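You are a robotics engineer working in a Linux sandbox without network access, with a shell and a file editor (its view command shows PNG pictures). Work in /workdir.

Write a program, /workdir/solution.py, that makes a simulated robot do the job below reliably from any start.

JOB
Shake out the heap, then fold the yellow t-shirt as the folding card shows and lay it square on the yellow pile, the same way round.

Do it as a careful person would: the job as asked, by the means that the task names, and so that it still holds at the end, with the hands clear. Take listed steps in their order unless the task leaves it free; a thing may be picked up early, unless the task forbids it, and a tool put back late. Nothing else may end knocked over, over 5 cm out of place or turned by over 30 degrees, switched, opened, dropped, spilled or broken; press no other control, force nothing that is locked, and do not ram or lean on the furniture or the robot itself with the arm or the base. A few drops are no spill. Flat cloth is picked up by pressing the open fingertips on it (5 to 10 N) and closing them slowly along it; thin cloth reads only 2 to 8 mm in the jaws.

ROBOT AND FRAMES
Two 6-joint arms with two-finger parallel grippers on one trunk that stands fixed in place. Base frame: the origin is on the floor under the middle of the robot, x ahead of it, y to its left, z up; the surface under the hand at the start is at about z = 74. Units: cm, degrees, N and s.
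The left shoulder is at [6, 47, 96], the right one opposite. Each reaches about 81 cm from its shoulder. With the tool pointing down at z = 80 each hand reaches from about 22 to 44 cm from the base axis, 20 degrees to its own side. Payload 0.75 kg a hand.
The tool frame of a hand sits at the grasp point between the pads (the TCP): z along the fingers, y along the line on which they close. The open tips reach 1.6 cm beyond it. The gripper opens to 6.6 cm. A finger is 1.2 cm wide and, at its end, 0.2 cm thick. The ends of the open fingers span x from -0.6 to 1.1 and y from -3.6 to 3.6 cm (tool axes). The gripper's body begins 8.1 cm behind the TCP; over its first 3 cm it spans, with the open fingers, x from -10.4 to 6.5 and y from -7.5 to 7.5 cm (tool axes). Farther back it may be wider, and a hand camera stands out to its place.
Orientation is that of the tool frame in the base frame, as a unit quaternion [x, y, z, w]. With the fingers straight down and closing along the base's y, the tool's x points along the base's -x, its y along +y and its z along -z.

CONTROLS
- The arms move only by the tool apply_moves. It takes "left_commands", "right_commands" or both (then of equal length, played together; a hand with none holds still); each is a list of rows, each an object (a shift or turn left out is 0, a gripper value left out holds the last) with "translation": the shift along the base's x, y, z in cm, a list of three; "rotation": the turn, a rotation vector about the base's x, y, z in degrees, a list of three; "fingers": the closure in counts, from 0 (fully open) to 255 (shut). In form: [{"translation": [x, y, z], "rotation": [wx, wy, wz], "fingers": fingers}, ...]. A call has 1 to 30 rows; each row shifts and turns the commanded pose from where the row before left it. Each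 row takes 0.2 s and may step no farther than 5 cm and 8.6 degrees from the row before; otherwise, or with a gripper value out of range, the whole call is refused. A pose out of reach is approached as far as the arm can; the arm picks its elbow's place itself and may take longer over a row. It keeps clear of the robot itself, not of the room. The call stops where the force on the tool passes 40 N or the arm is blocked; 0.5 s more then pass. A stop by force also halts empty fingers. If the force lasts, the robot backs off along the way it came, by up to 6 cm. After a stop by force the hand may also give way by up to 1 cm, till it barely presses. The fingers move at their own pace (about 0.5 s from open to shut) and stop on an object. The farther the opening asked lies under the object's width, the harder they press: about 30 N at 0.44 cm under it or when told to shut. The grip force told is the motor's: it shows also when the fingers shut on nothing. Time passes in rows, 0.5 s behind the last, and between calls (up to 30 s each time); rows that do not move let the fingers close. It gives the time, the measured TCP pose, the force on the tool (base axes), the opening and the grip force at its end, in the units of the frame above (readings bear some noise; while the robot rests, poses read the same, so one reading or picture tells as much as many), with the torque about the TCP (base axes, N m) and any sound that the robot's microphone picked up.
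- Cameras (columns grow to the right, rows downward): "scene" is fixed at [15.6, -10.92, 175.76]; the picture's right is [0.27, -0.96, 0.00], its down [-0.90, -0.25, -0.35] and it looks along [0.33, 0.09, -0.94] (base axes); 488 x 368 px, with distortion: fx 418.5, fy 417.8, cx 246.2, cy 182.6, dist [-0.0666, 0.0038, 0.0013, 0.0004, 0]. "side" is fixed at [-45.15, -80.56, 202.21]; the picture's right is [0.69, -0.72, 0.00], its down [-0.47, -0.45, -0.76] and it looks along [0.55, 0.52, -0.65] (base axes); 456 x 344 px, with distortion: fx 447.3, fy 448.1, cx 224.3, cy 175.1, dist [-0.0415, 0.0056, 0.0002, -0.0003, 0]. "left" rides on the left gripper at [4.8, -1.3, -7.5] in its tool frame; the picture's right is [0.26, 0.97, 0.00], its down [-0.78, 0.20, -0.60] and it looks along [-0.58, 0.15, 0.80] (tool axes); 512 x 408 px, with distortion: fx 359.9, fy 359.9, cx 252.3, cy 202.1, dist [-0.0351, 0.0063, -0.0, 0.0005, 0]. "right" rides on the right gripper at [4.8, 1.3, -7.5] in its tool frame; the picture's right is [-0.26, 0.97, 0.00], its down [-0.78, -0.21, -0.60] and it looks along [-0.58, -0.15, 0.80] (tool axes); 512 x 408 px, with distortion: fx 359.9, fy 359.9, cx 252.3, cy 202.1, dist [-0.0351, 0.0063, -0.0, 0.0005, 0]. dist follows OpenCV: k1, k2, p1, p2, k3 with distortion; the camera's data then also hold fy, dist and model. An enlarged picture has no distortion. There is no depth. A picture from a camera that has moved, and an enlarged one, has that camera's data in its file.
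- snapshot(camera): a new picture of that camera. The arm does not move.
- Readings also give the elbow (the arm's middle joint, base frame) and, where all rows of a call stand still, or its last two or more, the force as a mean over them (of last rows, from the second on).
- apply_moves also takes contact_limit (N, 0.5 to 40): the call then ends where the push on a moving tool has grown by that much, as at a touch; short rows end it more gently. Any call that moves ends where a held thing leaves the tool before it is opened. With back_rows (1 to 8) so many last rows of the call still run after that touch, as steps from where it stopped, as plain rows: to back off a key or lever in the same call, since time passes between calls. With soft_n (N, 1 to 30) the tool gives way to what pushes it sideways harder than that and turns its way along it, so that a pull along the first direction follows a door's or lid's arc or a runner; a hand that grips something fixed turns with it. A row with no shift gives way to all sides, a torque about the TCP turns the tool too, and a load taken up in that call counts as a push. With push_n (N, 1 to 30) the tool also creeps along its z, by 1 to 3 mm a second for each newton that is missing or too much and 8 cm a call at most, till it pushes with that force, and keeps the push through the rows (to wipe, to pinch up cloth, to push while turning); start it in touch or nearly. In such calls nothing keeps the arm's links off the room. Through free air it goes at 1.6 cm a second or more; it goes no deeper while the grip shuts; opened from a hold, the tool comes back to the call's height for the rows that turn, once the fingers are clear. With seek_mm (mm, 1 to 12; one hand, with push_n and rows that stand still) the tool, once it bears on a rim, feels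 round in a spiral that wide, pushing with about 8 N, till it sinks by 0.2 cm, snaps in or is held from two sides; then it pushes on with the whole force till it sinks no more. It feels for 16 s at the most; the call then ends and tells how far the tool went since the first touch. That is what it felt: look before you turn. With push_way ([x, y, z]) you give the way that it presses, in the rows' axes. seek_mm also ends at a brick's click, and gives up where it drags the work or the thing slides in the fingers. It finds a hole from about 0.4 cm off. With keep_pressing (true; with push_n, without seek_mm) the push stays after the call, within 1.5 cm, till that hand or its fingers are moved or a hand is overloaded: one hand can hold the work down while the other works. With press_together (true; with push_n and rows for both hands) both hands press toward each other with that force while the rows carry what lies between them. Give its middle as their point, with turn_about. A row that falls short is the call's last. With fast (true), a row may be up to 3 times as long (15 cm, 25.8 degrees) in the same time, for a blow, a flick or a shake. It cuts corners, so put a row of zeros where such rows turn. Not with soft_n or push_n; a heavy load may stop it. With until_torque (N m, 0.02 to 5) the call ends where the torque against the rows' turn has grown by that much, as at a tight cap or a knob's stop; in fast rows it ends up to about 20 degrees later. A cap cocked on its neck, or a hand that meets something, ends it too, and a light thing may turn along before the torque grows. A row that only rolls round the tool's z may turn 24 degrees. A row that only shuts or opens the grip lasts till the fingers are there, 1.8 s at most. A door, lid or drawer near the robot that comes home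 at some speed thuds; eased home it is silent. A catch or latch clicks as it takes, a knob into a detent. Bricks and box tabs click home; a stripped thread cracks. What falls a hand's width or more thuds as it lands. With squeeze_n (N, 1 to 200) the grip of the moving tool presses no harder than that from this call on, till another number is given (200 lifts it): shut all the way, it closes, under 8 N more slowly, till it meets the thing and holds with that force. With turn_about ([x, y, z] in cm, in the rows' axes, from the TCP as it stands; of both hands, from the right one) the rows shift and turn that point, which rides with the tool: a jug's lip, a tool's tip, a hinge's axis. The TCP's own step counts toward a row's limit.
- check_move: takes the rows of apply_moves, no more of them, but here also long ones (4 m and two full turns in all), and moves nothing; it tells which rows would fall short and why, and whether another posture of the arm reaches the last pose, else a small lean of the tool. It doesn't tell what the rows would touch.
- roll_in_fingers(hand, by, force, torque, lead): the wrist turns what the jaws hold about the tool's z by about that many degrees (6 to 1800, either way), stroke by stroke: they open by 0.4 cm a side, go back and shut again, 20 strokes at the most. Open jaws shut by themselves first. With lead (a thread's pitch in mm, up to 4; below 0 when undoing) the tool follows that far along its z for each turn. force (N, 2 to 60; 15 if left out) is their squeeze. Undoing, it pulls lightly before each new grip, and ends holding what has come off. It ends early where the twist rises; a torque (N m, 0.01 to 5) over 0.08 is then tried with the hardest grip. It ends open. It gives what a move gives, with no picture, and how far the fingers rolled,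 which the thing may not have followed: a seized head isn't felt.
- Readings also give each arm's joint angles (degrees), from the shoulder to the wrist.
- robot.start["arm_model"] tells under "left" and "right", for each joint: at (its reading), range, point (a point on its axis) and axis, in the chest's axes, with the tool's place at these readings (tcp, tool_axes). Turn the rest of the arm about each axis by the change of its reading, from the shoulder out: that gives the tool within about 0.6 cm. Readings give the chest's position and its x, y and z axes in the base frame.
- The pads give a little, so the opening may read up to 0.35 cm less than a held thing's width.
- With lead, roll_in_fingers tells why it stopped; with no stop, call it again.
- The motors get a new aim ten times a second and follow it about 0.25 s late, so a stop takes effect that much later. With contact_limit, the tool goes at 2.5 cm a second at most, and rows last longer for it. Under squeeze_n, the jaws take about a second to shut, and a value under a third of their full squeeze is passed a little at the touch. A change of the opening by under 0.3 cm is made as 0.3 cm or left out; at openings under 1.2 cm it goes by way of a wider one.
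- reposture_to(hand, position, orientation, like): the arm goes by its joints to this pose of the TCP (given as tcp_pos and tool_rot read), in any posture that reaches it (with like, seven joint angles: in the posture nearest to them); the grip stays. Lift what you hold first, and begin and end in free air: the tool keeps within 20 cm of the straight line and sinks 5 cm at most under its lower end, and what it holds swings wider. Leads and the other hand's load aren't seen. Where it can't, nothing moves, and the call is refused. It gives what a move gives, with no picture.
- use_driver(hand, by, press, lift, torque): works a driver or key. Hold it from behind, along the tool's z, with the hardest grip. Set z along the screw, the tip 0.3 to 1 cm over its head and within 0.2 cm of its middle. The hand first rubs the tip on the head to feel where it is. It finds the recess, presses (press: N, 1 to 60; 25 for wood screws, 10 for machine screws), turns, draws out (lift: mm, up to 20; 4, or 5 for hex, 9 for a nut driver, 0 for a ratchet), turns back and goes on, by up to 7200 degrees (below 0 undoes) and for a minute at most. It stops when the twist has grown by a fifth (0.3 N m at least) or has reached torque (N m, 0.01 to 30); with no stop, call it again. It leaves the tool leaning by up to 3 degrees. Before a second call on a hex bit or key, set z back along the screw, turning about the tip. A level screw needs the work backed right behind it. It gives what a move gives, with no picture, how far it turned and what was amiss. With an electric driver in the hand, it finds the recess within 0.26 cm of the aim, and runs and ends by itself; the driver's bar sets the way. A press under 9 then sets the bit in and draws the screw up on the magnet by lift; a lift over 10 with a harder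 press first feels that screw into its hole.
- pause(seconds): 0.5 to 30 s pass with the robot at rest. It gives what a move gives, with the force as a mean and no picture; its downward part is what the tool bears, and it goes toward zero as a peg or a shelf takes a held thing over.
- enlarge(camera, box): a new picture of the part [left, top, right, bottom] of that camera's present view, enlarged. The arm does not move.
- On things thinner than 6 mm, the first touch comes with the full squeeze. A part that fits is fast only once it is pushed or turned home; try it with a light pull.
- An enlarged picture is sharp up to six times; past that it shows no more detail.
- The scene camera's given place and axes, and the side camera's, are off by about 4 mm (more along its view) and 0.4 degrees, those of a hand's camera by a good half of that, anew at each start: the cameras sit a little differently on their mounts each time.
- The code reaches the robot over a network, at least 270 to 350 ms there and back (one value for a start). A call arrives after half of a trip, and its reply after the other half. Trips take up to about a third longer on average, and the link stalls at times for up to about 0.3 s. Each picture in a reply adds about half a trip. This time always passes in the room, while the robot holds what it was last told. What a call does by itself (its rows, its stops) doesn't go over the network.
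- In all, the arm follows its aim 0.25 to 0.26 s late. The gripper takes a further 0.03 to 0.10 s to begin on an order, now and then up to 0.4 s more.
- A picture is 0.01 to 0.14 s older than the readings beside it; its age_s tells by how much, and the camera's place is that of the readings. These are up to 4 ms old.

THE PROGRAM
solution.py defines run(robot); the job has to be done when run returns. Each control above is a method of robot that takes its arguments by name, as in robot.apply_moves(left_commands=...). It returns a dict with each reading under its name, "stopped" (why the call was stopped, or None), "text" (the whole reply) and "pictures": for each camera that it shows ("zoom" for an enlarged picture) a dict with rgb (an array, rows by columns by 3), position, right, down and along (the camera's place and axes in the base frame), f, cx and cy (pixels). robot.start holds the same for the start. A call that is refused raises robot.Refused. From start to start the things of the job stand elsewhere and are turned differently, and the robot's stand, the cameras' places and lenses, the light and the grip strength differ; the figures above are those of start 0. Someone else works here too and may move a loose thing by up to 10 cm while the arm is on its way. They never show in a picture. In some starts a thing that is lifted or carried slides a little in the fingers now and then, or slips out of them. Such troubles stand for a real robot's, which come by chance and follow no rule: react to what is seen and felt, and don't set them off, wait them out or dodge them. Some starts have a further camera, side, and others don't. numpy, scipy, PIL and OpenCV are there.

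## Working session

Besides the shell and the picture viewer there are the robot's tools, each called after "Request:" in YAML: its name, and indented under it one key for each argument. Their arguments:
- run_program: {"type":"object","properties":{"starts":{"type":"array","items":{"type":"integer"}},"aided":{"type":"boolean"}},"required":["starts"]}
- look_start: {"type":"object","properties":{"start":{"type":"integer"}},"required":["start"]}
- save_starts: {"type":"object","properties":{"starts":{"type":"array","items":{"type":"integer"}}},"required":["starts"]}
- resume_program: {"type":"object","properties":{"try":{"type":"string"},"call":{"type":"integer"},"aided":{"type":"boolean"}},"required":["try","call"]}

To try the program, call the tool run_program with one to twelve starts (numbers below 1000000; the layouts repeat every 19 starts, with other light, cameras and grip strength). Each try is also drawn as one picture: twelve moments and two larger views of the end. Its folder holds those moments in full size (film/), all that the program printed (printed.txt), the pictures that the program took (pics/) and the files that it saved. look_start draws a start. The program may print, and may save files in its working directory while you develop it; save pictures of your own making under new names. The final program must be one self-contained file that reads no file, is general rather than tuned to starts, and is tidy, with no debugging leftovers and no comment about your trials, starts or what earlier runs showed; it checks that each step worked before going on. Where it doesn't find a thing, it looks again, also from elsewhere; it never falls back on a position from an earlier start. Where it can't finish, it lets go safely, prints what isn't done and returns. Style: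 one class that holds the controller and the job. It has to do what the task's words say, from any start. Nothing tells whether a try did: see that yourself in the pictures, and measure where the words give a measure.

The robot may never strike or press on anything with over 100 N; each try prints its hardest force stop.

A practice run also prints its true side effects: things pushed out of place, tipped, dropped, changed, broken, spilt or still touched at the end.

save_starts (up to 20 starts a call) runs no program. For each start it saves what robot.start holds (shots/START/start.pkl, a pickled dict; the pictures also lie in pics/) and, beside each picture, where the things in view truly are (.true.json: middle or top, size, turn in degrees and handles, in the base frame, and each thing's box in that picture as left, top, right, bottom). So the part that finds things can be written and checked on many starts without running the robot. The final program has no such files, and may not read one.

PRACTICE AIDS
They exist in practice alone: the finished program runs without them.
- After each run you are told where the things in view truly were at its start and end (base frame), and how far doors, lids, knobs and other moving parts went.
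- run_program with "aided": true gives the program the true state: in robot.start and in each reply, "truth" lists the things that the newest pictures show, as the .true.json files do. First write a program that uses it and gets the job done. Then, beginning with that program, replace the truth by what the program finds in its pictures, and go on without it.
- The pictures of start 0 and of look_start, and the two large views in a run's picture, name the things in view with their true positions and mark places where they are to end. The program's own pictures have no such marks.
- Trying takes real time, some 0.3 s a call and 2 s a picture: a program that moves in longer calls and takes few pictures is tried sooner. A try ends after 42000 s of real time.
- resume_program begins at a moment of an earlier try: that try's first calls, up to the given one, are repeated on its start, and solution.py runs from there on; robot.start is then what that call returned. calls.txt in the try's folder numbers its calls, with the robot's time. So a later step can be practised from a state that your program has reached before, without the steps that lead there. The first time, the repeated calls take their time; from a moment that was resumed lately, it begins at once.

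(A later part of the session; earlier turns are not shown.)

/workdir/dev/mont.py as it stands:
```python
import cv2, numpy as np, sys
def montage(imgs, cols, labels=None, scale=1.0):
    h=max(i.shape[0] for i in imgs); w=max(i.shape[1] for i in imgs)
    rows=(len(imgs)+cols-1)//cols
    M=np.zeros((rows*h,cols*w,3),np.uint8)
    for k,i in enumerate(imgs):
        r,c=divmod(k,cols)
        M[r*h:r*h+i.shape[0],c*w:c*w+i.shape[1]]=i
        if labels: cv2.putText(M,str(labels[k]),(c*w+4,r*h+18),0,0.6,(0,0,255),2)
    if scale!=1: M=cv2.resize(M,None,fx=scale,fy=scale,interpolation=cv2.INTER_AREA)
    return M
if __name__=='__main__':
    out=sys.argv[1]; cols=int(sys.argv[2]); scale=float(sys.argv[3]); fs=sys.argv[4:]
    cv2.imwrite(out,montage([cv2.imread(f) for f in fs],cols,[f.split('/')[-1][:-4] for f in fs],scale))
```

```bash
cd /workdir; cat dev/x.py
```

```text
WALL = 3000
LEAD = 0.8
SOFT = ('did not fold',)
def variant(start): return {}
def end_at(d, u, way):
    own = local(GRID[d.shirt], d.frame); return way * (way * own[abs(own[:, 0] - u) < 0.5, 1]).max()
def grab(d, options, opening=5.0, force=7, thickness=0.3):
    grips = d.choose(options); d.pinch(grips, opening, force, thickness)
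    for h in grips: d.held[h] = np.zeros(2)
    say('  widths', [d.state[h + '_gripper_width'] for h in grips]); return grips
def unroll(d, ends, length, gap, drag=3, ahead=61):
    def stage(hanging, lift=0):
        pts = {h: at(ends[h] + (hanging + drag * min(hanging / 22, 1), 0), TABLE + 1.8 + hanging + lift) for h in HANDS}
        pts['left'][0] = min(pts['left'][0], ahead)
        left, right = (within_reach(h, np.r_[pts[h], 0, 0, 0])[:3] for h in HANDS)
        right[1] = left[1] - np.sqrt(gap ** 2 - (right - left)[0] ** 2 - (right - left)[2] ** 2)
        return {h: d.carrying(h, p) for h, p in zip(HANDS, (left, right))}
    d.move({**d.raised(HANDS, 5), 'speed': 3}, stage(length, 4), {}, speed=6)
    d.closeup('hang', np.mean([d.aim[h][:2] for h in HANDS], 0), 30, TABLE + 22, ('scene', 'side'))
    stages = [stage(s) for s in np.linspace(length, 0, 25)]
    d.move({h: [p[h] for p in stages] for h in HANDS}, speed=4)
def shot(d, tag, half=29):
    d.find_shirt(); d.closeup(tag, GRID[d.shirt].mean(0), half, TABLE, ('scene', 'side'))
def refit(d):
    for _ in range(2):
        u, v = local(d.rim, d.frame).T
        d.frame, dist = register(d.rim[(u > -6) & ((u < 15) | (v < -10))], traced(OUTLINE), d.frame)
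    say('  refit', r1(d.frame), round(np.mean(dist < 1.2), 2))
def begin(d, folder, n):
    d.load(folder, n)
    for h in HANDS:
        if h not in d.held: d.resync(h)
    d.find_shirt()
def spread(d, opening=4.5, force=3):
    hands = list(d.held); d.held.clear(); d.press(hands, force, opening, 0.5); d.let_go(*hands)
def far_fold(d, lines, opening, hem_spot, tip_spot, outers, tilts, lean, z, loop=(2.0, 3.0), shots=True):
    own = local(GRID[d.shirt], d.frame)
    hem = furthest(own[own[:, 1] < -15], (1, -1)); tip = furthest(own, (1, 0.1))
    side = own[abs(own[:, 1] - hem[1] - 1.5) < 0.4, 0].max()
    spots = {'left': np.array([side, end_at(d, side - 1.5, -1)]) + hem_spot, 'right': tip + tip_spot}
    say('  spots', r1(hem), r1(tip), {h: r1(s) for h, s in spots.items()})
    grab(d, {h: d.aimed_pinches(h, place(spots[h], d.frame), d.frame[2] + o, t, 15) for h, o, t in zip(HANDS, outers, tilts)}, opening)
    across = axes(d.frame[2])[0]
    grips = {h: local(d.where(h), d.frame) - (0.5, 0) for h in HANDS}
    flaps = np.array([grips[h][0] for h in HANDS]) - lines
    ends = {h: place((line - flap + lp, grips[h][1]), d.frame) for h, line, flap, lp in zip(HANDS, lines, flaps, loop)}
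    d.move({h: arc(d.aim[h], d.carrying(h, at(ends[h], TABLE + zz), l * across), 0.45 * flap + 1) for h, flap, zz, l in zip(HANDS, flaps, z, lean)}, speed=3)
    d.find_shirt()
    further = np.clip(1.8 * (d.side_edge(1) - lines), (-1, -1), (3, 6)); say('  further', further)
    d.move({h: d.aim[h] - np.r_[length * across, 0, 0, 0, 0] for h, length in zip(HANDS, further)}, speed=2)
    d.closeup('pulled', GRID[d.shirt].mean(0), 27, TABLE, ('scene', 'side'))
def withdraw(d, opening=3.0, length=5):
    hands = list(d.held); d.held.clear()
    back = {h: d.aim[h] + np.r_[-length * swing(d.aim[h][3:5]).apply(-UP), 0, 0, 0] for h in hands}
    d.move({**d.raised(hands, 0), 'opening': opening, 'rows': 2}, back, {h: p + 5 * RISE for h, p in back.items()}, speed=3); d.park(*hands)
def scoop(d, options, outers, opening=4.0, force=7, thickness=0.3, share=1.0, tag=None):
    """options are planned at the places where the fingers meet; the inner finger stays put by share."""
    grips = d.choose(options); op = opening if isinstance(opening, dict) else {h: opening for h in grips}
    out = {h: heading(g[5] + 90) * np.sign(heading(g[5] + 90) @ heading(outers[h])) for h, g in grips.items()}
    shift = {h: np.r_[share * op[h] / 2 * out[h], 0, 0, 0, 0] for h in grips}
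    say('  scoop', {h: r1(g) for h, g in grips.items()}, op); d.looks[-1]['grips'] += [(g + shift[h], op[h]) for h, g in grips.items()]
    above = lambda z: {h: g + shift[h] + z * RISE for h, g in grips.items()}
    d.move({**above(12), 'opening': op, 'speed': 12}, {}, {**above(1.8 + thickness), 'speed': 3.5})
    low = {h: d.made_up(h) - 1.4 * RISE for h in grips}
    steps = [{**{h: low[h] - min(s + 0.2, 1) * shift[h] - LEAD * np.r_[out[h], 0, 0, 0, 0] for h in grips}, 'opening': {h: max(op[h] * (1 - s), 1.3) if s < 1 else 0 for h in grips}} for s in (0.2, 0.45, 0.7, 1)]
    d.move(low, {'rows': 4}, *steps, {'opening': 0}, push_n=force, push_way=[0, 0, -1], squeeze_n=60)
    for h in grips:
        d.sent[h][2] = d.aim[h][2] = d.reading(h)[2] - 0.6; d.held[h] = np.zeros(2)
    say('  widths', [d.state[h + '_gripper_width'] for h in grips], {h: r1(d.where(h)[:2] - g[:2]) for h, g in grips.items()}); return grips
def far_fold(d, lines, opening, hem_spot, tip_spot, outers, tilts, lean, z, loop=(2.0, 3.0), height=(5, 9), share=1.0):
    own = local(GRID[d.shirt], d.frame)
    hem = furthest(own[own[:, 1] < -15], (1, -1)); tip = furthest(own, (1, 0.1))
    side = own[abs(own[:, 1] - hem[1] - 1.5) < 0.4, 0].max()
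    spots = {'left': np.array([side, end_at(d, side - 1.5, -1)]) + hem_spot, 'right': tip + tip_spot}
    say('  spots', r1(hem), r1(tip), {h: r1(s) for h, s in spots.items()})
    outers = {h: d.frame[2] + o for h, o in zip(HANDS, outers)}
    scoop(d, {h: d.aimed_pinches(h, place(spots[h], d.frame), outers[h], t, 25) for h, t in zip(HANDS, tilts)}, outers, opening, share=share)
    across = axes(d.frame[2])[0]
    grips = {h: local(d.where(h), d.frame) for h in HANDS}
    flaps = np.array([grips[h][0] for h in HANDS]) - lines
    ends = {h: place((line - flap + lp, grips[h][1]), d.frame) for h, line, flap, lp in zip(HANDS, lines, flaps, loop)}
    d.move({h: arc(d.aim[h], d.carrying(h, at(ends[h], TABLE + zz), d.aim[h][3:5] + l * across), hh) for h, zz, l, hh in zip(HANDS, z, lean, height)}, speed=3)
    d.find_shirt()
    further = np.clip(1.8 * (d.side_edge(1) - lines), (-1, -1), (3, 6)); say('  further', further)
    d.move({h: d.aim[h] - np.r_[length * across, 0, 0, 0, 0] for h, length in zip(HANDS, further)}, speed=2)
    d.closeup('pulled', GRID[d.shirt].mean(0), 27, TABLE, ('scene', 'side'))
def follow(d, outline, normals, guess, spread=7):
    E = ndimage.gaussian_filter(d.view.yellow.astype(np.float32), 1.2), ndimage.gaussian_filter((d.view.wood & ~d.view.yellow).astype(np.float32), 1.2)
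    def score(f): return (sample(E[0], place(outline - 0.5 * normals, f)) * sample(E[1], place(outline + 0.5 * normals, f))).sum()
    c = [np.r_[place((du, dv), guess), guess[2] + t] for du in np.arange(-2, 2.1, 0.4) for dv in np.arange(-spread, spread, 0.3) for t in (-6, -3, 0, 3, 6)]
    s = [score(f) for f in c]; f = c[np.argmax(s)]
    say('  follow', r1(guess), '->', r1(f), round(max(s)), 'of', len(outline)); return f
def hem_fold(d, u0=8.0, inner=2.6, opening=4.0, tilts=(7, 7), end_z=4, short=4.8, target=(38.3, -11.5)):
    depth = depth_in(d.shirt); gy, gx = np.gradient(ndimage.gaussian_filter(depth, 3))
    own = local(d.rim, d.frame); keep = own[:, 1] > -4
    outline = own[keep]; normals = unit(np.column_stack([sample(gy, d.rim[keep]), sample(gx, d.rim[keep])])) @ axes(d.frame[2]).T
    hem_mid = sum(d.edge_at(s, -33, -28) for s in (1, -1)) / 2; top_mid = sum(d.edge_at(s, -2, 7) for s in (1, -1)) / 2
    shoulder = np.mean([end_at(d, top_mid + u, 1) for u in (-8.6, 8.6)])
    spots = {h: np.array([hem_mid + s * u0, end_at(d, hem_mid + s * u0, -1) + inner]) for h, s in zip(HANDS, (1, -1))}
    say('  spots', {h: r1(s) for h, s in spots.items()}, 'mid', r1([hem_mid, top_mid]), 'shoulder', r1(shoulder))
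    d.memo.update(outline=outline, shoulder=shoulder, top_mid=top_mid)
    outers = {h: d.frame[2] + 180 for h in HANDS}
    grips = scoop(d, {h: d.aimed_pinches(h, place(spots[h], d.frame), outers[h], t, 32, (-130, 130)) for h, t in zip(HANDS, tilts)}, outers, opening, thickness=0.8)
    goals = {h: (spots[h][0] - hem_mid + top_mid, shoulder - short) for h in HANDS}
    grips = {h: d.aim[h].copy() for h in HANDS}
    needed = np.array(target) - place((top_mid, shoulder), d.frame)
    out = needed[0] + 1.5
    shift = min(SHOULDER['right'][1] + np.sqrt(74.5 ** 2 - (grips['right'][0] + out - 6) ** 2) - grips['right'][1], needed[1] - 3)
    height = np.clip(14 + (needed[1] - shift - 3) / 0.85, 14, 23); say('  needed', needed, 'shift', shift, 'height', height)
    d.move({h: g + np.r_[0.5 * out, 0.2 * shift, 0.4 * height, 0, 0, 0] for h, g in grips.items()},
           {h: g + np.r_[out, shift, height, 0, 0, 0] for h, g in grips.items()}, speed=3)
    d.find_shirt(); d.closeup('drawn', (38, -6), 30, TABLE + 5, ('scene',))
    d.frame = follow(d, outline, normals, d.frame + np.r_[needed, 0], 5)
    toward_hem = -axes(d.frame[2])[1]
    def stage(before, z): return kept_apart({h: d.carrying(h, at(place((u, v - before), d.frame), TABLE + z), {'left': (0, -10), 'right': (5, 30)}[h]) for h, (u, v) in goals.items()})
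    stages = [stage(*p) for p in resampled([(20, min(height, 19)), (14, 17), (8, 13), (3, 8), (0, end_z)], np.linspace(0, 1, 9))]
    for p in stages: say('   ', {h: r1(p[h]) for h in HANDS}, r1(clearance(*(bulk(h, p[h]) for h in HANDS))))
    d.move({h: [p[h] for p in stages] for h in HANDS}, speed=3)
    say('  at', {h: r1(local(d.where(h), d.frame)) for h in HANDS}, goals)
def take_collar_end(d, inner=4.5, opening=6.0, tilts=(8, 16), force=9, u0=8.0):
    fold, collar = d.ends()
    mid = sum(d.edge_at(s, fold + 3, collar - 6) for s in (1, -1)) / 2
    shoulder = np.mean([end_at(d, mid + s * u0, 1) for s in (1, -1)])
    spots = {h: np.array([mid + s * u0, shoulder - inner]) for h, s in zip(HANDS, (-1, 1))}
    say('  spots', {h: r1(s) for h, s in spots.items()}, 'mid', r1(mid), 'shoulder', r1(shoulder), 'width', r1([d.edge_at(s, fold + 3, collar - 6) for s in (1, -1)]))
    outers = {h: d.frame[2] for h in HANDS}
    scoop(d, {h: d.aimed_pinches(h, place(spots[h], d.frame), outers[h], t, 32, turns) for h, t, turns in zip(HANDS, tilts, ((10, 110), (90, 165)))}, outers, opening, force, thickness=2.0)
    d.memo.update(base=np.r_[place((mid, fold), d.frame), d.frame[2]], length=collar - fold)
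    d.memo.update(own={h: local(d.where(h), d.memo['base']) for h in HANDS}, twists={h: d.aim[h][5] for h in HANDS})
def holding(d, frame, v, z, lean=(0, 0)):
    """frame lies on the fold and faces the way that the collar did"""
    m = d.memo
    return kept_apart({h: np.r_[at(place((0.97 * m['own'][h][0], v), frame), z), lean[h] if isinstance(lean, dict) else lean, m['twists'][h] + frame[2] - m['base'][2]] for h in HANDS})
def route(d, stages, **k):
    for p in stages: say('   ', {h: r1(p[h]) for h in HANDS}, r1(clearance(*(bulk(h, p[h]) for h in HANDS))), r1([off_deck(p[h]) for h in HANDS]))
    d.move({h: [p[h] for p in stages] for h in HANDS}, **k)
def on_pile(d, along=0):
    base = d.memo['base']
    return np.r_[place((0, along - d.memo['length'] / 2), d.pile), base[2] + wrap(d.pile[2] + 180 - base[2] + 90) - 90]
def lift_and_turn(d):
    m = d.memo; base = m['base']; hang = np.mean([m['own'][h][1] for h in HANDS]); high = PILE_TOP + hang + 4
    up = [holding(d, base, v, z) for v, z in ((hang - 1, TABLE + 6), (0.7 * hang, TABLE + 0.75 * hang), (0.5 * hang, TABLE + hang + 2), (0.5 * hang, high))]
    start = np.r_[place((0, 0.5 * hang), base), base[2]]; end = on_pile(d, 2.5)
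    route(d, up + [holding(d, start + s * (end - start), 0, high) for s in np.linspace(0.1, 1, 10)], speed=3.5)
    d.closeup('hang', end[:2], 25, high - 10, ('scene', 'side'))
def lay_on_pile(d, leans, short=1.0, end_z=3.5):
    m = d.memo; hang = np.mean([m['own'][h][1] for h in HANDS]); end = on_pile(d)
    path = resampled([(2.5, hang + 4), (3, hang - 0.5), (0.5 * hang, 0.75 * hang), (0.8 * hang, 0.45 * hang), (hang - short, end_z)], np.linspace(0, 1, 9))
    route(d, [holding(d, end, -v, PILE_TOP + z, {h: s * np.array(leans[h]) for h in HANDS}) for (v, z), s in zip(path, np.linspace(0, 1, 9))], speed=3)
    say('  at', {h: r1(local(d.where(h), d.pile)) for h in HANDS})
    d.closeup('down', d.pile, 22, PILE_TOP, ('scene', 'side'))
def level(d, hand, point, twist, z=TABLE, lean=0):
    leans = lean + np.array(sorted(np.arange(-50, 51, 1.0), key=abs)); tip = at(point, z)
    error = d.error(hand, within_reach(hand, np.r_[tip, 0, 0, 0]))[:3]
    ok = arm_can(hand, tip - error, leans[:, None] * heading(twist), 57.5)
    return np.r_[tip, leans[ok.argmax()] * heading(twist), twist]
def packet(d):
    fold, collar = d.ends(); far, near = (d.edge_at(s, fold + 3, collar - 6) for s in (1, -1))
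    return np.r_[place(((far + near) / 2, (fold + collar) / 2), d.frame), d.frame[2]], (far - near) / 2, (collar - fold) / 2
def turn_packet(d, goal=(43, -10, -180), force=3, offsets=(-4.5, 3.5), gap=0.5):
    start, half, _ = packet(d); turn = goal[2] - start[2]; R = max(goal[0] - start[0], 0)
    say('  packet', r1(start), round(half, 1))
    frames = [np.r_[place((R * np.sin(a), R * (1 - np.cos(a))), start), start[2] - np.degrees(a)] for a in np.radians(np.linspace(0, -turn, 13))]
    frames.append(np.r_[frames[-1][0], min(goal[1], frames[-1][1]), goal[2]])
    def cage(f, gap, z=TABLE): return {h: level(d, h, place((s * (half + gap), v), f), f[2] + t, z) for h, s, v, t in zip(HANDS, (-1, 1), offsets, (90, 270))}
    wide = cage(start, 2.5)
    d.move({**{h: p + 12 * RISE for h, p in wide.items()}, 'opening': FULL_OPENING, 'speed': 12}, {}, {**{h: p + 1.5 * RISE for h, p in wide.items()}, 'speed': 3.5})
    sag = {h: (d.made_up(h) - d.aim[h]) * RISE for h in HANDS}
    stages = [cage(f, gap) for f in frames]
    for p in stages[::3]: say('   ', {h: r1(p[h]) for h in HANDS}, r1(clearance(*(bulk(h, p[h]) for h in HANDS))), r1([off_deck(p[h]) for h in HANDS]))
    d.move({h: wide[h] + sag[h] for h in HANDS}, {'rows': 3}, {h: [p[h] + sag[h] for p in stages] for h in HANDS}, speed=2, push_n=force, push_way=[0, 0, -1])
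    for h in HANDS: d.sent[h][2] = d.aim[h][2] = d.reading(h)[2] - 0.3
    d.closeup('caged', frames[-1], 22, TABLE, ('scene',))
    wide = cage(frames[-1], 2.5, TABLE + 0.7)
    d.move(wide, {h: p + 8 * RISE for h, p in wide.items()}); d.park()
    d.frame = frames[-1]
def take_collar_end(d, inner=4.5, opening=6.3, tilts=(17, 17), askews=(-30, 10), force=9, inside=(3.2, 2.6)):
    fold, collar = d.ends()
    sides = [d.edge_at(s, collar - 9, collar - 3) for s in (-1, 1)]; sides[1] -= 0.5
    mid = sum(d.edge_at(s, fold + 3, collar - 6) for s in (1, -1)) / 2 - 0.25
    shoulder = np.mean([end_at(d, mid + s * 8, 1) for s in (1, -1)])
    spots = {h: np.array([e - s * i, shoulder - inner]) for h, s, e, i in zip(HANDS, (-1, 1), sides, inside)}
    say('  spots', {h: r1(s) for h, s in spots.items()}, 'mid', r1(mid), 'shoulder', r1(shoulder), 'sides', r1(sides))
    outers = {h: d.frame[2] + a for h, a in zip(HANDS, askews)}
    scoop(d, {h: d.aimed_pinches(h, place(spots[h], d.frame), outers[h], t, 20, turns) for h, t, turns in zip(HANDS, tilts, ((0, 110), (90, 160)))}, outers, opening, force, thickness=2.0)
    d.memo.update(base=np.r_[place((mid, fold), d.frame), d.frame[2]], length=collar - fold)
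    d.memo.update(own={h: local(d.where(h), d.memo['base']) for h in HANDS}, twists={h: d.aim[h][5] for h in HANDS})
def holding(d, frame, v, z, flipped, lean=(0, 0)):
    """frame lies on the fold and faces the way that the collar did"""
    m = d.memo; askew = {h: wrap(m['twists'][h] + 90 - m['base'][2], 180) for h in HANDS}
    return kept_apart({h: np.r_[at(place((0.97 * m['own'][h][0], v), frame), z), lean[h] if isinstance(lean, dict) else lean, m['twists'][h] + frame[2] - m['base'][2] - 2 * flipped * askew[h]] for h in HANDS})
def lift_and_turn(d):
    m = d.memo; base = m['base']; hang = np.mean([m['own'][h][1] for h in HANDS]); high = PILE_TOP + hang + 4
    up = [holding(d, base, v, z, f) for v, z, f in ((hang - 1, TABLE + 6, 0.1), (0.7 * hang, TABLE + 0.75 * hang, 0.3), (0.5 * hang, TABLE + hang + 2, 0.4), (0.5 * hang, high, 0.5))]
    start = np.r_[place((0, 0.5 * hang), base), base[2]]; end = on_pile(d, 2.5)
    route(d, up + [holding(d, start + s * (end - start), 0, high, 0.5) for s in np.linspace(0.1, 1, 10)], speed=3.5)
    d.closeup('hang', end[:2], 25, high - 10, ('scene', 'side'))
def lay_on_pile(d, leans, short=1.0, end_z=3.5):
    m = d.memo; hang = np.mean([m['own'][h][1] for h in HANDS]); end = on_pile(d)
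    path = resampled([(2.5, hang + 4), (3, hang - 0.5), (0.5 * hang, 0.75 * hang), (0.8 * hang, 0.45 * hang), (hang - short, end_z)], np.linspace(0, 1, 9))
    route(d, [holding(d, end, -v, PILE_TOP + z, 0.5 + s / 2, {h: s * np.array(leans[h]) for h in HANDS}) for (v, z), s in zip(path, np.linspace(0, 1, 9))], speed=3)
    say('  at', {h: r1(local(d.where(h), d.pile)) for h in HANDS})
    d.closeup('down', d.pile, 22, PILE_TOP, ('scene', 'side'))
def pose_of(tip, rotation, near):
    lean = lean_of(rotation.apply(UP)); twist = bearing((swing(lean).inv() * rotation).apply([-1, 0, 0]))
    return np.r_[tip, lean, near + wrap(twist - near)]
def take_collar_end(d, inner=(4.4, 4.4), opening=5.5, tilts=(19, 19), askews=(-45, 58), force=9, inside=(2.5, 2.5)):
    fold, collar = d.ends()
    sides = [d.edge_at(s, collar - 9, collar - 3) for s in (-1, 1)]; sides[1] -= 0.3
    mid = sum(d.edge_at(s, fold + 3, collar - 6) for s in (1, -1)) / 2 - 0.25
    shoulder = np.mean([end_at(d, mid + s * 8, 1) for s in (1, -1)])
    spots = {h: np.array([e - s * i, shoulder - n]) for h, s, e, i, n in zip(HANDS, (-1, 1), sides, inside, inner)}
    say('  spots', {h: r1(s) for h, s in spots.items()}, 'mid', r1(mid), 'shoulder', r1(shoulder), 'sides', r1(sides))
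    outers = {h: d.frame[2] + a for h, a in zip(HANDS, askews)}
    grips = scoop(d, {h: d.aimed_pinches(h, place(spots[h], d.frame), outers[h], t, 12, (-60, 60)) for h, t in zip(HANDS, tilts)}, outers, opening, force, thickness=2.0)
    m = d.memo; m.update(base=np.r_[place((mid, fold), d.frame), d.frame[2]], length=collar - fold, grips=grips, slant={})
    m['own'] = {h: local(d.where(h), m['base']) for h in HANDS}
    for h, s in zip(HANDS, (1, -1)):
        g = d.where(h); ridge = heading(g[5]) * np.sign(s * heading(g[5]) @ axes(d.frame[2])[0])
        m['slant'][h] = abs(wrap(g[5] + 90 - d.frame[2], 180)) + g[3:5] @ ridge
    say('  slant', m['slant'])
def holding(d, frame, v, z, hung, pitch=(0, 0)):
    """frame lies on the fold and faces the way that the collar did"""
    m = d.memo; poses = {}; across = axes(frame[2])[0]; turned = frame[2] - m['base'][2]
    for h, s, p in zip(HANDS, (1, -1), pitch):
        g = m['grips'][h]; tip = at(place((m['own'][h][0] - s * m.get('wider', 0) * hung, v), frame), z)
        low = np.r_[tip, g[3:5] @ axes(m['base'][2]).T @ axes(frame[2]), g[5] + turned]
        high = np.r_[tip, s * m['slant'][h] * across, frame[2] + 90]
        high[5] = max(high[5] + s * p, outward(h, tip) - 165)
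        poses[h] = low + hung * (high - low)
    return kept_apart(poses)
def lift_and_turn(d, land=1.0):
    m = d.memo; base = m['base']; hang = np.mean([m['own'][h][1] for h in HANDS]); high = PILE_TOP + hang + 4
    up = [holding(d, base, v, z, f) for v, z, f in ((hang - 1, TABLE + 6, 0), (0.7 * hang, TABLE + 0.75 * hang, 0.15), (0.5 * hang, TABLE + hang + 2, 0.3), (0.5 * hang, high, 0.3))]
    start = np.r_[place((0, 0.5 * hang), base), base[2]]; end = on_pile(d, land)
    route(d, up + [holding(d, start + s * (end - start), 0, high, 0.3 + 0.7 * s) for s in np.linspace(0.1, 1, 10)], speed=3.5)
    m['lag'] = {h: np.zeros(6) for h in HANDS}
    d.closeup('hang', end[:2], 25, high - 10, ('scene', 'side'))
def lay_on_pile(d, pitch=(30, 10), land=1.0, short=0.5, end_z=3.5):
    m = d.memo; hang = np.mean([m['own'][h][1] for h in HANDS]); end = on_pile(d)
    path = resampled([(land, hang + 4), (land + 0.5, hang - 0.5), (0.5 * hang, 0.75 * hang), (0.8 * hang, 0.45 * hang), (hang - short, end_z)], np.linspace(0, 1, 9))
    route(d, [{h: p + m['lag'][h] for h, p in holding(d, end, -v, PILE_TOP + z, 1, s * np.array(pitch)).items()} for (v, z), s in zip(path, np.linspace(0, 1, 9))], speed=3)
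    say('  at', {h: r1(local(d.where(h), d.pile)) for h in HANDS})
    d.closeup('down', d.pile, 22, PILE_TOP, ('scene', 'side'))
def scoop_film(d, options, outers, opening=4.0, force=7, thickness=0.3, share=1.0, tag=None):
    grips = d.choose(options); op = {h: opening for h in grips}
    out = {h: heading(g[5] + 90) * np.sign(heading(g[5] + 90) @ heading(outers[h])) for h, g in grips.items()}
    shift = {h: np.r_[share * op[h] / 2 * out[h], 0, 0, 0, 0] for h in grips}
    say('  scoop', {h: r1(g) for h, g in grips.items()}, op)
    above = lambda z: {h: g + shift[h] + z * RISE for h, g in grips.items()}
    d.move({**above(12), 'opening': op, 'speed': 12}, {}, {**above(1.8 + thickness), 'speed': 3.5})
    low = {h: d.made_up(h) - 1.4 * RISE for h in grips}
    steps = [{**{h: low[h] - min(s + 0.2, 1) * shift[h] for h in grips}, 'opening': {h: max(op[h] * (1 - s), 1.3) if s < 1 else 0 for h in grips}} for s in (0.2, 0.45, 0.7, 1)]
    for i, legs in enumerate([(low, {'rows': 4}), steps[:2], steps[2:3], (steps[3], {'opening': 0})]):
        d.move(*legs, push_n=force, push_way=[0, 0, -1], squeeze_n=60, keep_pressing=True)
        for h in HANDS: d.hand_pic(f's{i}', h)
    for h in grips:
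        d.sent[h][2] = d.aim[h][2] = d.reading(h)[2] - 0.6; d.held[h] = np.zeros(2)
    return grips
```

```bash
cd /workdir; cat dev/wrap.py; echo ------; cat dev/v2.py; echo ------; cat dev/mock2.py; echo -----; cat dev/e10s.py; echo ----; cat dev/b.sh dev/build.sh
```

```text
# ================================================================ development only
import re, copy, os, time, pickle, traceback, functools
class TimeUp(Exception): pass
LOG = open('log.txt', 'w', buffering=1)
def say(*a): print(*a, file=LOG)
CLEAR = 'mock' in os.getcwd()
_expect = expect
def expect(condition, complaint):
    if not condition: say('!! EXPECT', complaint)
    if not (SOFT and any(w in complaint for w in SOFT)): _expect(condition, complaint)
def r1(v): return np.round(np.asarray(v, float), 1).tolist()

class Dev(ShirtFolder):
    def __init__(self, robot):
        self.t0, self.n, self.nv, self.phase, self.T, self.looks = time.time(), 0, 0, 'start', None, []
        self.states, self.memo = {}, {}
        self.cams = {c: dict({k: v for k, v in p.items() if k != 'rgb'}, shape=p['rgb'].shape) for c, p in robot.start['pictures'].items() if c in ('scene', 'side')}
        robot.start['pictures'].setdefault('scene', dict(position=[15, -11, 176]))
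        super().__init__(robot)
    def call(self, control, **kw):
        if time.time() - self.t0 > WALL: raise TimeUp()
        r = super().call(control, **kw); self.n += 1
        if control not in ('snapshot', 'enlarge') and self.phase != 'calibrate':
            n = len(kw.get('left_commands') or kw.get('right_commands') or [])
            say(f"[{self.n}] {self.phase} {n}r{' push' if 'push_n' in kw else ''} wall {time.time()-self.t0:.0f} t {r['time_s']}", r['stopped'] or '', ' | '.join(l for l in r['text'].splitlines() if l.strip() and not re.match(r'(time_s|left_|right_|chest)', l))[:300] if not r['stopped'] else '')
            if CLEAR and len(self.held) == 2: say('      clear', round(clearance(*(bulk(h, self.reading(h)) for h in HANDS)), 1))
            for h in HANDS:
                if h + '_commands' in kw:
                    say('    ', h[0], r1(self.where(h)), 'err', r1((self.reading(h) - self.sent[h])[:3]), 'F', r[h + '_contact_force'], 'w', r[h + '_gripper_width'], 'q', np.round(r[h + '_joint angles']).astype(int).tolist())
        for t in r.get('truth') or []:
            if t['name'] == 'yellow t-shirt': self.T = t
        if r.get('truth'): self.truth = r['truth']
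        self.keep()
        return r
    KEEP = ('errors', 'aim', 'sent', 'held', 'edge', 'right_limit', 'frame', 'pile', 'pile_home', 'cams', 'T', 'memo')
    def keep(self):
        self.states[self.n] = copy.deepcopy({k: getattr(self, k, None) for k in self.KEEP})
        if self.free is not None: self.states['free'] = np.packbits(self.free)
        pickle.dump(self.states, open('states.pkl', 'wb'))
    def load(self, folder, n):
        all_ = pickle.load(open(f'/workdir/runs/{folder}/states.pkl', 'rb'))
        self.__dict__.update(all_[n]); self.n = n; self.free = np.unpackbits(all_['free']).reshape(GRID_SHAPE) > 0
        if CLEAR:
            for h in HANDS:
                R = orientation(self.sent[h]); self.robot.r[h + '_tcp_pos'] = (self.sent[h][:3] - FINGERTIP * R.apply(UP)).tolist(); self.robot.r[h + '_tool_rot'] = R.as_quat().tolist()
            self.state = self.robot.r
        self.scene = dict(self.cams['scene'], rgb=np.zeros(self.cams['scene']['shape'], np.uint8))
    def hand_pic(self, tag, hand):
        cv2.imwrite(f'z_{tag}_{hand}.png', self.snapshot(hand)['rgb'][:, :, ::-1])
    def look(self):
        super().look()
        self.nv += 1; self.lookname = f'v{self.nv:02d}_{self.phase}'
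        if self.T: say('  look', self.lookname, self.n, 'T', self.T['own_corners'], 'neck', self.T['neck'], 'open', self.T['lies_open'], 'top', self.T['top_z'], 'pile', None if self.pile is None else r1(self.pile))
        else: say('  look', self.lookname, self.n, 'pile', None if self.pile is None else r1(self.pile))
        self.looks.append(dict(name=self.lookname, call=self.n, T=self.T, truth=getattr(self, 'truth', None), rim=self.rim.astype(np.float32), frame=None if self.frame is None else self.frame.copy(), pile=self.pile, held={h: self.where(h) for h in self.held}, grips=[],
                               pic={k: v for k, v in self.scene.items() if k != 'rgb'}))
        cv2.imwrite(self.lookname + '.png', self.scene['rgb'][:, :, ::-1])
        self.dump(); self.keep()
    def dump(self): pickle.dump(self.looks, open('looks.pkl', 'wb'))
    def lies_open(self):
        ok = super().lies_open(); keep = self.frame.copy(); self.flatness = -1
        if ok: ShirtFolder.lies_flat(self)
        self.looks[-1]['frame'] = self.frame.copy(); self.dump()
        say('  open', ok, 'area', int(self.shirt.sum() / 25), 'flat', round(self.flatness, 2), r1(self.frame), {h: r1(local(self.where(h), self.frame)) for h in self.held}); self.frame = keep
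        return ok
    def lay_flat(self, gap, *a): say('  gap', round(gap, 1), {h: r1(v) for h, v in self.held.items()}); super().lay_flat(gap, *a)
    def side_edge(self, side):
        e = super().side_edge(side); say('  edge', side, r1(e), {h: r1(local(self.where(h), self.frame)) for h in self.held}); return e
    def ends(self):
        e = super().ends(); say('  ends', r1(e)); return e
    def note(self, tag):
        p = np.mean([self.where(h)[:3] for h in self.held], 0)
        self.closeup(tag, p[:2] if tag == 'hang' else self.pile, 22, p[2] - 10 if tag == 'hang' else PILE_TOP, ('scene', 'side')); say('  T', tag, self.T)
    def follow_collar(self, *a):
        f0 = self.frame.copy(); super().follow_collar(*a); self.looks[-1]['frame'] = self.frame.copy(); say('  follow', r1(f0), r1(self.frame), 'expected', round(a[1], 1)); self.dump()
    def pinch(self, grips, opening, *a):
        say('  pinch', {h: r1(g) for h, g in grips.items()}, opening); self.looks[-1]['grips'] += [(g, opening) for g in grips.values()]; self.dump()
        super().pinch(grips, opening, *a)
    def calibrate(self):
        super().calibrate(); say('  errors', r1(np.degrees(self.errors[:10])), r1(self.errors[10:13]), r1(np.degrees(self.errors[13:])), 'edge', self.edge, 'right', self.right_limit)
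    def pusher(self, *a):
        p = super().pusher(*a)
        if p: say('  push', r1(a), p[0], r1(p[1][0]))
        return p
    def closeup(self, tag, centre, half=20, z=TABLE, cams=('scene',)):
        for cam in cams:
            if cam not in self.cams: continue
            ref = self.cams[cam]
            uv = project(ref, [at(np.asarray(centre)[:2] + (i * half, j * half), z) for i, j in ((1, 0), (-1, 0), (0, 1), (0, -1))]); H, W = ref['shape'][:2]
            lo = np.clip(uv.min(0), 0, [W - 8, H - 8]); hi = np.clip(uv.max(0), lo + 8, [W, H])
            p = self.call('enlarge', camera=cam, box=[int(lo[0]), int(lo[1]), int(hi[0]), int(hi[1])])['pictures']['zoom']
            cv2.imwrite(f'z_{tag}_{cam}.png', p['rgb'][:, :, ::-1]); pickle.dump({k: v for k, v in p.items() if k != 'rgb'}, open(f'z_{tag}_{cam}.pkl', 'wb'))

def phase(name):
    inner = getattr(Dev, name)
    @functools.wraps(inner)
    def wrapped(self, *a, **k):
        outer, self.phase = self.phase, name
        say('==', name, 'call', self.n, 'wall', round(time.time() - self.t0), 't', self.state['time_s'])
        try:
            result = inner(self, *a, **k)
            if name in AFTER: AFTER[name](self)
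            return result
        finally: self.phase = outer
    setattr(Dev, name, wrapped)
SAVE = ('lay_flat', 'fold_near_side', 'fold_far_side', 'fold_hem', 'stack', 'return_pile')
def shirt_closeup(tag): return lambda s: s.closeup(f'{tag}{s.n}', GRID[s.shirt].mean(0), 27, cams=('scene', 'side'))
AFTER = {'fold_near_side': shirt_closeup('near'), 'fold_far_side': shirt_closeup('far'), 'fold_hem': shirt_closeup('hem'),
         'stack': lambda s: (s.closeup(f'stack{s.n}', s.pile, 20, PILE_TOP, ('scene', 'side')), say('  T', s.T))}
for _n in ('survey', 'calibrate', 'take_loose_corner', 'hang_and_trail', 'hang_and_drape', 'lay_flat', 'lay_face_down', 'fold_near_side', 'fold_far_side', 'fold_hem', 'stack', 'slide_pile', 'return_pile', 'give_up_grip'):
    phase(_n)

def run(robot):
    start = int(os.getcwd().split('start')[-1]) if 'start' in os.getcwd() else 0
    d = Dev(robot); var = variant(start); d.__dict__.update(var); say('variant', var)
    try: main(d)
    except TimeUp: say('!! TIME UP')
    except RuntimeError as e: say('!! FAILED', e)
    except Exception: say('!! ' + traceback.format_exc())
    say('== end', 'call', d.n, 'wall', round(time.time() - d.t0), 't', d.state['time_s'])
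------

WALL = 6300
SOFT = ('did not fold',)
STARTS = [0, 1, 2, 3, 5, 6, 8, 9, 11, 15, 17, 26]
def variant(start):
    i = STARTS.index(start) if start in STARTS else 0
    edge = dict(closing=0, opening=2.6, margin=0.3, inset=0.9)
    over = dict(closing=0, opening=3.0, margin=-0.4, inset=0.9)
    return dict(UNWIND=[-135, -90, 90][i % 3], SLANT=[0, 6][i % 2], DRAG=[3, 7][i // 6], SLACK=[1.5, 3, 4.5][i // 2 % 3],
                NEAR=[(0, 2, 'plain'), (0, 1.8, 'spread')][i // 3 % 2],
                FAR=[(30, 4.5, 'plain'), (30, 2.2, 'wipe'), (30, 2.5, 'plain')][i % 3],
                LAY_PINCH=edge, SIDE_PINCH=[edge, over][i // 3 % 2],
                HEM_PINCH=[dict(closing=90), dict(closing=90, opening=2.8, margin=0.4, inset=1.0)][i % 2],
                STACK_HANDS=('left',) if i % 4 == 1 else HANDS, STACK_RELEASE=['plain', 'spread'][i // 4 % 2],
                EDGE_PINCH=dict(closing=90, opening=4.0, margin=0.0) if i % 4 in (1, 2) else dict(closing=90))
def main(d):
    for attempt in range(3):
        try:
            if not attempt: d.survey()
            d.shake_out(); d.fold_near_side(); d.fold_far_side(); d.fold_hem(); d.stack(); d.return_pile()
            break
        except RuntimeError as e:
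            say('!! AGAIN', e)
            if time.time() - d.t0 > 3000: return d.look()
            d.give_up_grip()
    d.closeup('end', d.pile, 20, PILE_TOP, ('scene', 'side')); say('  T', d.T)
------
"""Dry run with drawn cloth: catches plain errors in the motion code."""
import sys,os,pickle,numpy as np,cv2
sys.path.insert(0,'/workdir/dev'); from mock import Mock; from geo import load_pic
k=int(sys.argv[1]); d=f'/workdir/tmp/mock/start{k}'; os.makedirs(d,exist_ok=True); os.chdir(d)
sys.path.insert(0,'/workdir'); import solution as S
class M(Mock):
    def __init__(s,k):
        super().__init__(k); s.base=load_pic(f'/workdir/runs/008_start{k}/pics/002_scene.png'); s.r['text']=''; s.r['stopped']=None
    def snapshot(s,camera): return {'pictures':{camera:s.base if camera=='scene' else s.start['pictures'][camera]},'stopped':None,'text':''}
m=M(k)
def fill(poly):
    im=np.zeros(S.GRID_SHAPE,np.uint8); cv2.fillPoly(im,[S.to_cell(poly).round().astype(np.int32)],1); return im>0
look0=S.ShirtFolder.look; st={'far':0,'hem':0}
def look(f):
    keep=f.pile; look0(f); ph=f.phase; poly=None
    if keep is not None: f.pile=keep
    if ph=='hang_and_trail':
        r=f.where('right')[:2]; poly=r+np.array([(5,0),(8,30),(0,48),(-8,30),(-5,0)])
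    elif ph=='hang_and_drape':
        l=f.where('left')[:2]; poly=l+np.array([(0,0),(30,-14),(8,-48),(0,-48)])
    elif ph=='lay_face_down': poly=S.place(S.OUTLINE,f.frame); f.view.purple[:]=False
    elif ph=='fold_near_side': poly=S.place(np.maximum(S.OUTLINE,(-10.1,-99)),f.frame)
    elif ph=='fold_far_side': poly=S.place(np.clip(S.OUTLINE,(-10.1,-99),(10.1,99)),f.frame)
    elif ph=='fold_hem':
        if f.held and f.aim['left'][2]>84: poly=S.place(np.clip(S.OUTLINE,(-10.1,-20),(10.1,99))-(0,18),f.frame)
        else: poly=S.place(np.clip(S.OUTLINE,(-10.1,-12),(10.1,99)),f.frame)
    elif ph=='slide_pile' and getattr(f,'lastpush',None): f.pile=S.after_push(f.pile,*f.lastpush); f.lastpush=None; f.shirt,f.rim=st['shirt']
    if poly is not None: f.shirt=fill(poly); f.rim=S.GRID[S.border(f.shirt)]; st['shirt']=f.shirt,f.rim
S.ShirtFolder.look=look
p0=S.ShirtFolder.pusher
def pusher(f,*a):
    p=p0(f,*a)
    if p: f.lastpush=a[:3]
    return p
S.ShirtFolder.pusher=pusher
S.run(m)
-----
def main(d):
    d.load('036_start3', 131); m = d.memo
    hang = np.mean([m['own'][h][1] for h in HANDS]); end = on_pile(d); m['wider'] = 2.2
    def stage(v, z, s): return holding(d, end, -v, PILE_TOP + z, 1, s * np.array((50, 45)))
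    def lag(): return {h: (d.made_up(h) - d.aim[h]) * (1, 0, 1, 0, 0, 0) for h in HANDS}
    def plus(p, l): return {h: p[h] + l[h] for h in HANDS}
    d.move(plus(stage(0.5, hang + 5, 0), {h: 0.7 * v for h, v in lag().items()}), stage(0.5, hang + 2.5, 0), speed=2)
    l = lag(); d.move(plus(stage(0.5, hang + 1.5, 0), l), speed=2)
    d.closeup('wide', end[:2], 22, PILE_TOP + 12, ('scene',)); d.hand_pic('wide', 'right')
    d.move({**d.raised(HANDS, 0), 'rows': 2}, squeeze_n=5)
    d.closeup('soft', end[:2], 22, PILE_TOP + 12, ('scene',)); d.hand_pic('soft', 'right')
    path = resampled([(0.5, hang + 1.5), (1.0, hang - 0.5), (0.5 * hang, 0.75 * hang), (0.8 * hang, 0.45 * hang), (hang + 0.3, 4.0)], np.linspace(0, 1, 9))
    stages = [stage(v, z, s) for (v, z), s in zip(path, np.linspace(0, 1, 9))]
    for part in (stages[1:5], stages[5:]):
        l = lag(); route(d, [plus(p, l) for p in part], speed=3)
    say('  at', {h: r1(local(d.where(h), d.pile)) for h in HANDS})
    d.closeup('down', d.pile, 20, PILE_TOP, ('scene', 'side'))
    withdraw(d, 3.0, 6)
    d.look(); d.closeup('free', d.pile, 20, PILE_TOP, ('scene', 'side')); say(d.T)
----
#!/bin/bash
cd /workdir && cat dev/x.py dev/$1s.py > dev/_e.py && dev/build.sh _e && python dev/mock3.py $2 $3 && grep -vE '^\[|^     |^  look' tmp/mock/start${2##*start}/log.txt | cut -c1-170
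#!/bin/bash
cd /workdir && cat src/a_base.py src/b_job.py dev/wrap.py dev/$1.py > solution.py && python -m py_compile solution.py && echo built $1
```

```bash
cd /workdir; for f in e2s e3s e4s e5s e6s e7s e8s e9s; do echo "--- $f"; cat dev/$f.py; done; ls runs | tr '\n' ' '; cat dev/rev.py; cat dev/show.py; cat dev/mock.py
```

```text
--- e2s
def main(d):
    d.load('013_start3', 88)
    for h in HANDS: d.resync(h)
    d.find_shirt(); d.lies_flat(); say('  frame', d.frame, d.flatness)
    u = 10.8
    own = {'left': (u, end_at(d, u, -1) + 1.5), 'right': (u, end_at(d, u, 1) - 1.5)}; say('  own', own)
    grab(d, {'left': d.aimed_pinches('left', place(own['left'], d.frame), d.frame[2] + 180, 3),
             'right': d.aimed_pinches('right', place(own['right'], d.frame), d.frame[2] + 10, 3)})
    gap = norm((d.where('left') - d.where('right'))[:3]) - 0.5; say('  gap', gap)
    d.frame = np.array([d.edge + 13, -29.0, -90.0])
    unroll(d, {h: place((-9.5, own[h][1]), d.frame) for h in HANDS}, 37, gap)
    shot(d, 'down')
    d.held.clear(); d.press(HANDS, 3, 4.5, 0.5); d.let_go(*HANDS)
    shot(d, 'free')
--- e3s
def main(d):
    begin(d, '013_start3', 88); d.lies_flat()
    own = {'left': (11, end_at(d, 11, -1) + 1.5), 'right': (11.5, end_at(d, 11.5, 1) - 0.9)}; say('  own', own)
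    grab(d, {'left': d.aimed_pinches('left', place(own['left'], d.frame), d.frame[2] + 180, 5),
             'right': d.aimed_pinches('right', place(own['right'], d.frame), d.frame[2] + 15, 4)}, {'left': 5, 'right': 3.4})
    gap = norm((d.where('left') - d.where('right'))[:3]) - 0.3; say('  gap', gap)
    d.frame = np.array([d.edge + 13, -29.0, -90.0])
    unroll(d, {h: place((-8.0, own[h][1]), d.frame) for h in HANDS}, 37.5, gap, 4)
    shot(d, 'down'); refit(d); d.side_edge(-1)
    spread(d)
    shot(d, 'free'); refit(d); d.side_edge(-1)
--- e4s
def main(d):
    begin(d, '020_start3', 102); refit(d)
    lines = np.clip(20.2 - d.side_edge(-1), 8.5, 12)
    far_fold(d, lines, 3.6, (-2.2, 1.8), (-2.5, -0.3), (90, 95), (3, 0), (30, 42), (2.5, 4.5), loop=(0.5, 3.5), height=(4, 7))
    withdraw(d)
    shot(d, 'free'); d.side_edge(1); d.side_edge(-1)
--- e5s
def main(d):
    begin(d, '023_start3', 113)
    hem_fold(d)
    d.let_go(*HANDS)
    shot(d, 'free', 20); d.ends()
--- e6s
def main(d):
    begin(d, '028_start3', 123)
    take_collar_end(d, inner=(4.8, 4.8), opening=6.4, tilts=(11, 8), askews=(-38, 45), inside=(3.3, 2.9), force=10)
    d.memo['wider'] = 1.0
    lift_and_turn(d)
    for h in HANDS: d.hand_pic('hang', h)
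    lay_on_pile(d, pitch=(50, 45), end_z=4.0)
    withdraw(d, 3.0, 6)
    d.look(); d.closeup('free', d.pile, 20, PILE_TOP, ('scene', 'side')); say(d.T)
--- e7s
def main(d):
    begin(d, '028_start3', 123)
    turn_packet(d, (44, -9, -180))
    shot(d, 'turned', 20); say(r1(packet(d)[0]), packet(d)[1:])
--- e8s
def main(d):
    begin(d, '028_start3', 123); out = []
    scene = dict(d.scene)
    P = [{'left': [30.0, -10.5, 77.3, 26.1, -1.6, -50], 'right': [48.7, -10.8, 77.3, -14.4, 12.5, 55]},
         {'left': [30.0, -10.5, 81, 26.1, -1.6, -50], 'right': [48.7, -10.8, 81, -14.4, 12.5, 55]},
         {'left': [48, 8, 78, -4, -7, 0], 'right': [30, -10, 78, 6, -7, 0]},
         {'left': [30, 8, 78, 0, 0, -40], 'right': [48, -10, 78, 0, 16, 180]},
         {'left': [47, -10, 79, 15, -35, -60], 'right': [29, 9, 79, 10, 25, 60]}]
    for p in P[:4]:
        p = {h: np.array(v, float) for h, v in p.items()}
        d.move({**{h: v + 8 * RISE for h, v in p.items()}, 'opening': 5.5, 'speed': 10}, {}, {**p, 'speed': 3.5}, {})
        for h in HANDS:
            pic = d.snapshot(h); out.append(dict(hand=h, pic=pic, reading=d.reading(h), error=d.error(h, d.reading(h))))
        d.move(d.raised(HANDS, 8)); d.park()
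    pickle.dump((scene, out), open('hands.pkl', 'wb'))
--- e9s
def main(d):
    global scoop
    scoop = scoop_film
    begin(d, '028_start3', 123)
    take_collar_end(d)
    d.move(d.raised(HANDS, 6), speed=3)
    for h in HANDS: d.hand_pic('up', h)
002_start0 003_start0 004_start0 004_start11 004_start15 004_start3 004_start6 004_start9 006_start0 006_start11 006_start27 006_start3 006_start6 006_start9 007_start26 007_start45 007_start5 008_start0 008_start1 008_start11 008_start12 008_start14 008_start16 008_start17 008_start26 008_start3 008_start4 008_start5 008_start9 009_start17 009_start5 010_start0 010_start1 010_start11 010_start12 010_start14 010_start16 010_start17 010_start26 010_start3 010_start4 010_start5 010_start9 011_start0 012_start0 012_start1 012_start11 012_start14 012_start17 012_start2 012_start26 012_start3 012_start4 012_start5 012_start8 012_start9 013_start0 013_start1 013_start11 013_start15 013_start17 013_start2 013_start26 013_start3 013_start5 013_start6 013_start8 013_start9 014_start3 015_start9 016_start3 017_start3 018_start3 019_start3 020_start3 021_start3 022_start3 023_start3 024_start3 025_start3 026_start3 027_start3 028_start3 029_start3 030_start3 031_start3 032_start3 033_start3 034_start3 035_start3 036_start3 037_start3 038_start3 """Review helpers: python dev/rev.py RUN pattern [starts...] -> tmp/a.png"""
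import sys,pickle,glob,os,re; sys.path.insert(0,'/workdir/dev')
from mont import montage
exec(open('/workdir/src/a_base.py').read())
def looks(run,k): return pickle.load(open(f'/workdir/runs/{run}_start{k}/looks.pkl','rb'))
def starts(run): return sorted(int(p.split('start')[-1]) for p in glob.glob(f'/workdir/runs/{run}_start*'))
def pic(run,k,L): return dict(L['pic'],rgb=cv2.imread(f"/workdir/runs/{run}_start{k}/{L['name']}.png")[:,:,::-1].copy())
def zpic(path): return dict(pickle.load(open(path[:-4]+'.pkl','rb')),rgb=cv2.imread(path)[:,:,::-1].copy())
def ortho(p,box,px=5,z=TABLE+.4):
    x1,x0,y1,y0=box; X,Y=np.meshgrid(np.arange(x1,x0,-1/px),np.arange(y1,y0,-1/px),indexing='ij')
    uv=project(p,np.dstack([X,Y,np.full(X.shape,z)])).astype(np.float32)
    return cv2.remap(p['rgb'],uv[...,0],uv[...,1],cv2.INTER_CUBIC)[:,:,::-1].copy(),lambda q:np.round((np.array([y1,x1])-np.asarray(q,float)[...,1::-1])*px).astype(np.int32)
def draw(run,k,L,box=(75,15,25,-55),px=4,rim=True,outline=True):
    o,c=ortho(pic(run,k,L),box,px)
    if rim:
        for q in c(L['rim'])[::2]:
            if 0<=q[0]<o.shape[1] and 0<=q[1]<o.shape[0]: o[q[1],q[0]]=(255,0,0)
    if outline and L['frame'] is not None and re.search('lay_face|fold',L['name']):
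        lo=-10.1 if 'fold' in L['name'] else -99; hi=10.1 if re.search('far|hem',L['name']) else 99
        cv2.polylines(o,[c(place(np.clip(OUTLINE,(lo,-99),(hi,99)),L['frame']))],True,(0,255,0),1)
    if L['T']:
        for p,col in zip(L['T']['own_corners'],[(0,160,0),(0,90,0),(255,255,0),(0,120,255)]): cv2.circle(o,tuple(c(p).tolist()),4,col,1)
    for g,op in L['grips']: cv2.line(o,*(tuple(c(g[:2]+s*op/2*heading(g[5]+90)).tolist()) for s in(1,-1)),(0,0,255),2)
    for g in L['held'].values(): cv2.drawMarker(o,tuple(c(g).tolist()),(255,255,255),cv2.MARKER_CROSS,8)
    return o
if __name__=='__main__':
    run,pat=sys.argv[1:3]; ks=[int(a) for a in sys.argv[3:]] or starts(run); ims=[];lab=[]
    for k in ks:
        for L in looks(run,k):
            if re.search(pat,L['name']): ims.append(draw(run,k,L,px=float(os.environ.get('PX',4)))); lab.append(f"{k} {L['name'][:3]} {L['name'][4:][-9:]}")
    cv2.imwrite('/workdir/tmp/a.png',montage(ims,int(os.environ.get('COLS',6)),lab,1)); print(len(ims))
"""python dev/show.py [folder] : log digest and montage of the closeups -> tmp/a.png"""
import sys,glob,os,re,cv2; sys.path.insert(0,'/workdir/dev'); from mont import montage
d=sorted(glob.glob('/workdir/runs/*'))[-1] if len(sys.argv)<2 or sys.argv[1]=='-' else '/workdir/runs/'+sys.argv[1]
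pat=sys.argv[2] if len(sys.argv)>2 else ''; S=int(os.environ.get('S',480)); print(d)
for l in open(d+'/log.txt'):
    l=l.rstrip()
    if re.match(r'\s+[lr] \[',l): print('   ',l.strip().split(' q ')[0]) if os.environ.get('V') else None
    elif l.startswith('['): print(l[:200]) if os.environ.get('V') else None
    else: print(l[:260])
fs=[f for f in sorted(glob.glob(d+'/z_*.png'),key=os.path.getmtime) if re.search(pat,f)]
ims=[]
for f in fs:
    im=cv2.imread(f); k=S/max(im.shape[:2]); ims.append(cv2.resize(im,None,fx=k,fy=k,interpolation=cv2.INTER_AREA))
if ims: cv2.imwrite('/workdir/tmp/a.png',montage(ims,int(os.environ.get('COLS',min(len(ims),4))),[os.path.basename(f)[2:-4] for f in fs]))
"""Kinematics-free stand-in for the robot, to catch plain errors before a real run."""
import pickle,sys,os,json,numpy as np,copy
from scipy.spatial.transform import Rotation as Rot
class Mock:
    class Refused(Exception): pass
    def __init__(s,start):
        s.start=pickle.load(open(f'/workdir/shots/{start}/start.pkl','rb'))
        s.start['truth']=json.load(open(f'/workdir/shots/{start}/pics/000_scene.true.json'))['things']
        s.r={k:copy.deepcopy(v) for k,v in s.start.items() if k!='pictures'}; s.r['pictures']={}
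    def apply_moves(s,left_commands=None,right_commands=None,fast=False,**kw):
        if left_commands and right_commands: assert len(left_commands)==len(right_commands)
        s.r=dict(s.r)
        for h,rows in(('left',left_commands),('right',right_commands)):
            if not rows: continue
            assert 1<=len(rows)<=30
            for row in rows:
                t=np.array(row.get('translation',[0,0,0])); w=np.array(row.get('rotation',[0,0,0]))
                assert np.linalg.norm(t)<=(15 if fast else 5) and np.linalg.norm(w)<=(25.8 if fast else 8.6),row
                s.r[h+'_tcp_pos']=np.round(s.r[h+'_tcp_pos']+t,3).tolist()
                s.r[h+'_tool_rot']=(Rot.from_rotvec(w,degrees=True)*Rot.from_quat(s.r[h+'_tool_rot'])).as_quat().tolist()
                if 'fingers' in row: assert 0<=row['fingers']<=255; s.r[h+'_gripper_width']=max(.3,6.6*(1-row['fingers']/255))
        s.r['time_s']=round(s.r['time_s']+.2*len(left_commands or right_commands)+.9,1)
        return s.r
    def snapshot(s,camera): return {'pictures':{camera:s.start['pictures'][camera]},'stopped':None,'text':''}
    def enlarge(s,camera,box): return {'pictures':{'zoom':s.start['pictures'][camera]},'stopped':None,'text':''}
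    def pause(s,seconds): return s.r
if __name__=='__main__':
    d='/workdir/tmp/mock/start'+sys.argv[1]; os.makedirs(d,exist_ok=True); os.chdir(d)
    sys.path.insert(0,'/workdir'); import solution
    solution.run(Mock(int(sys.argv[1])))
```

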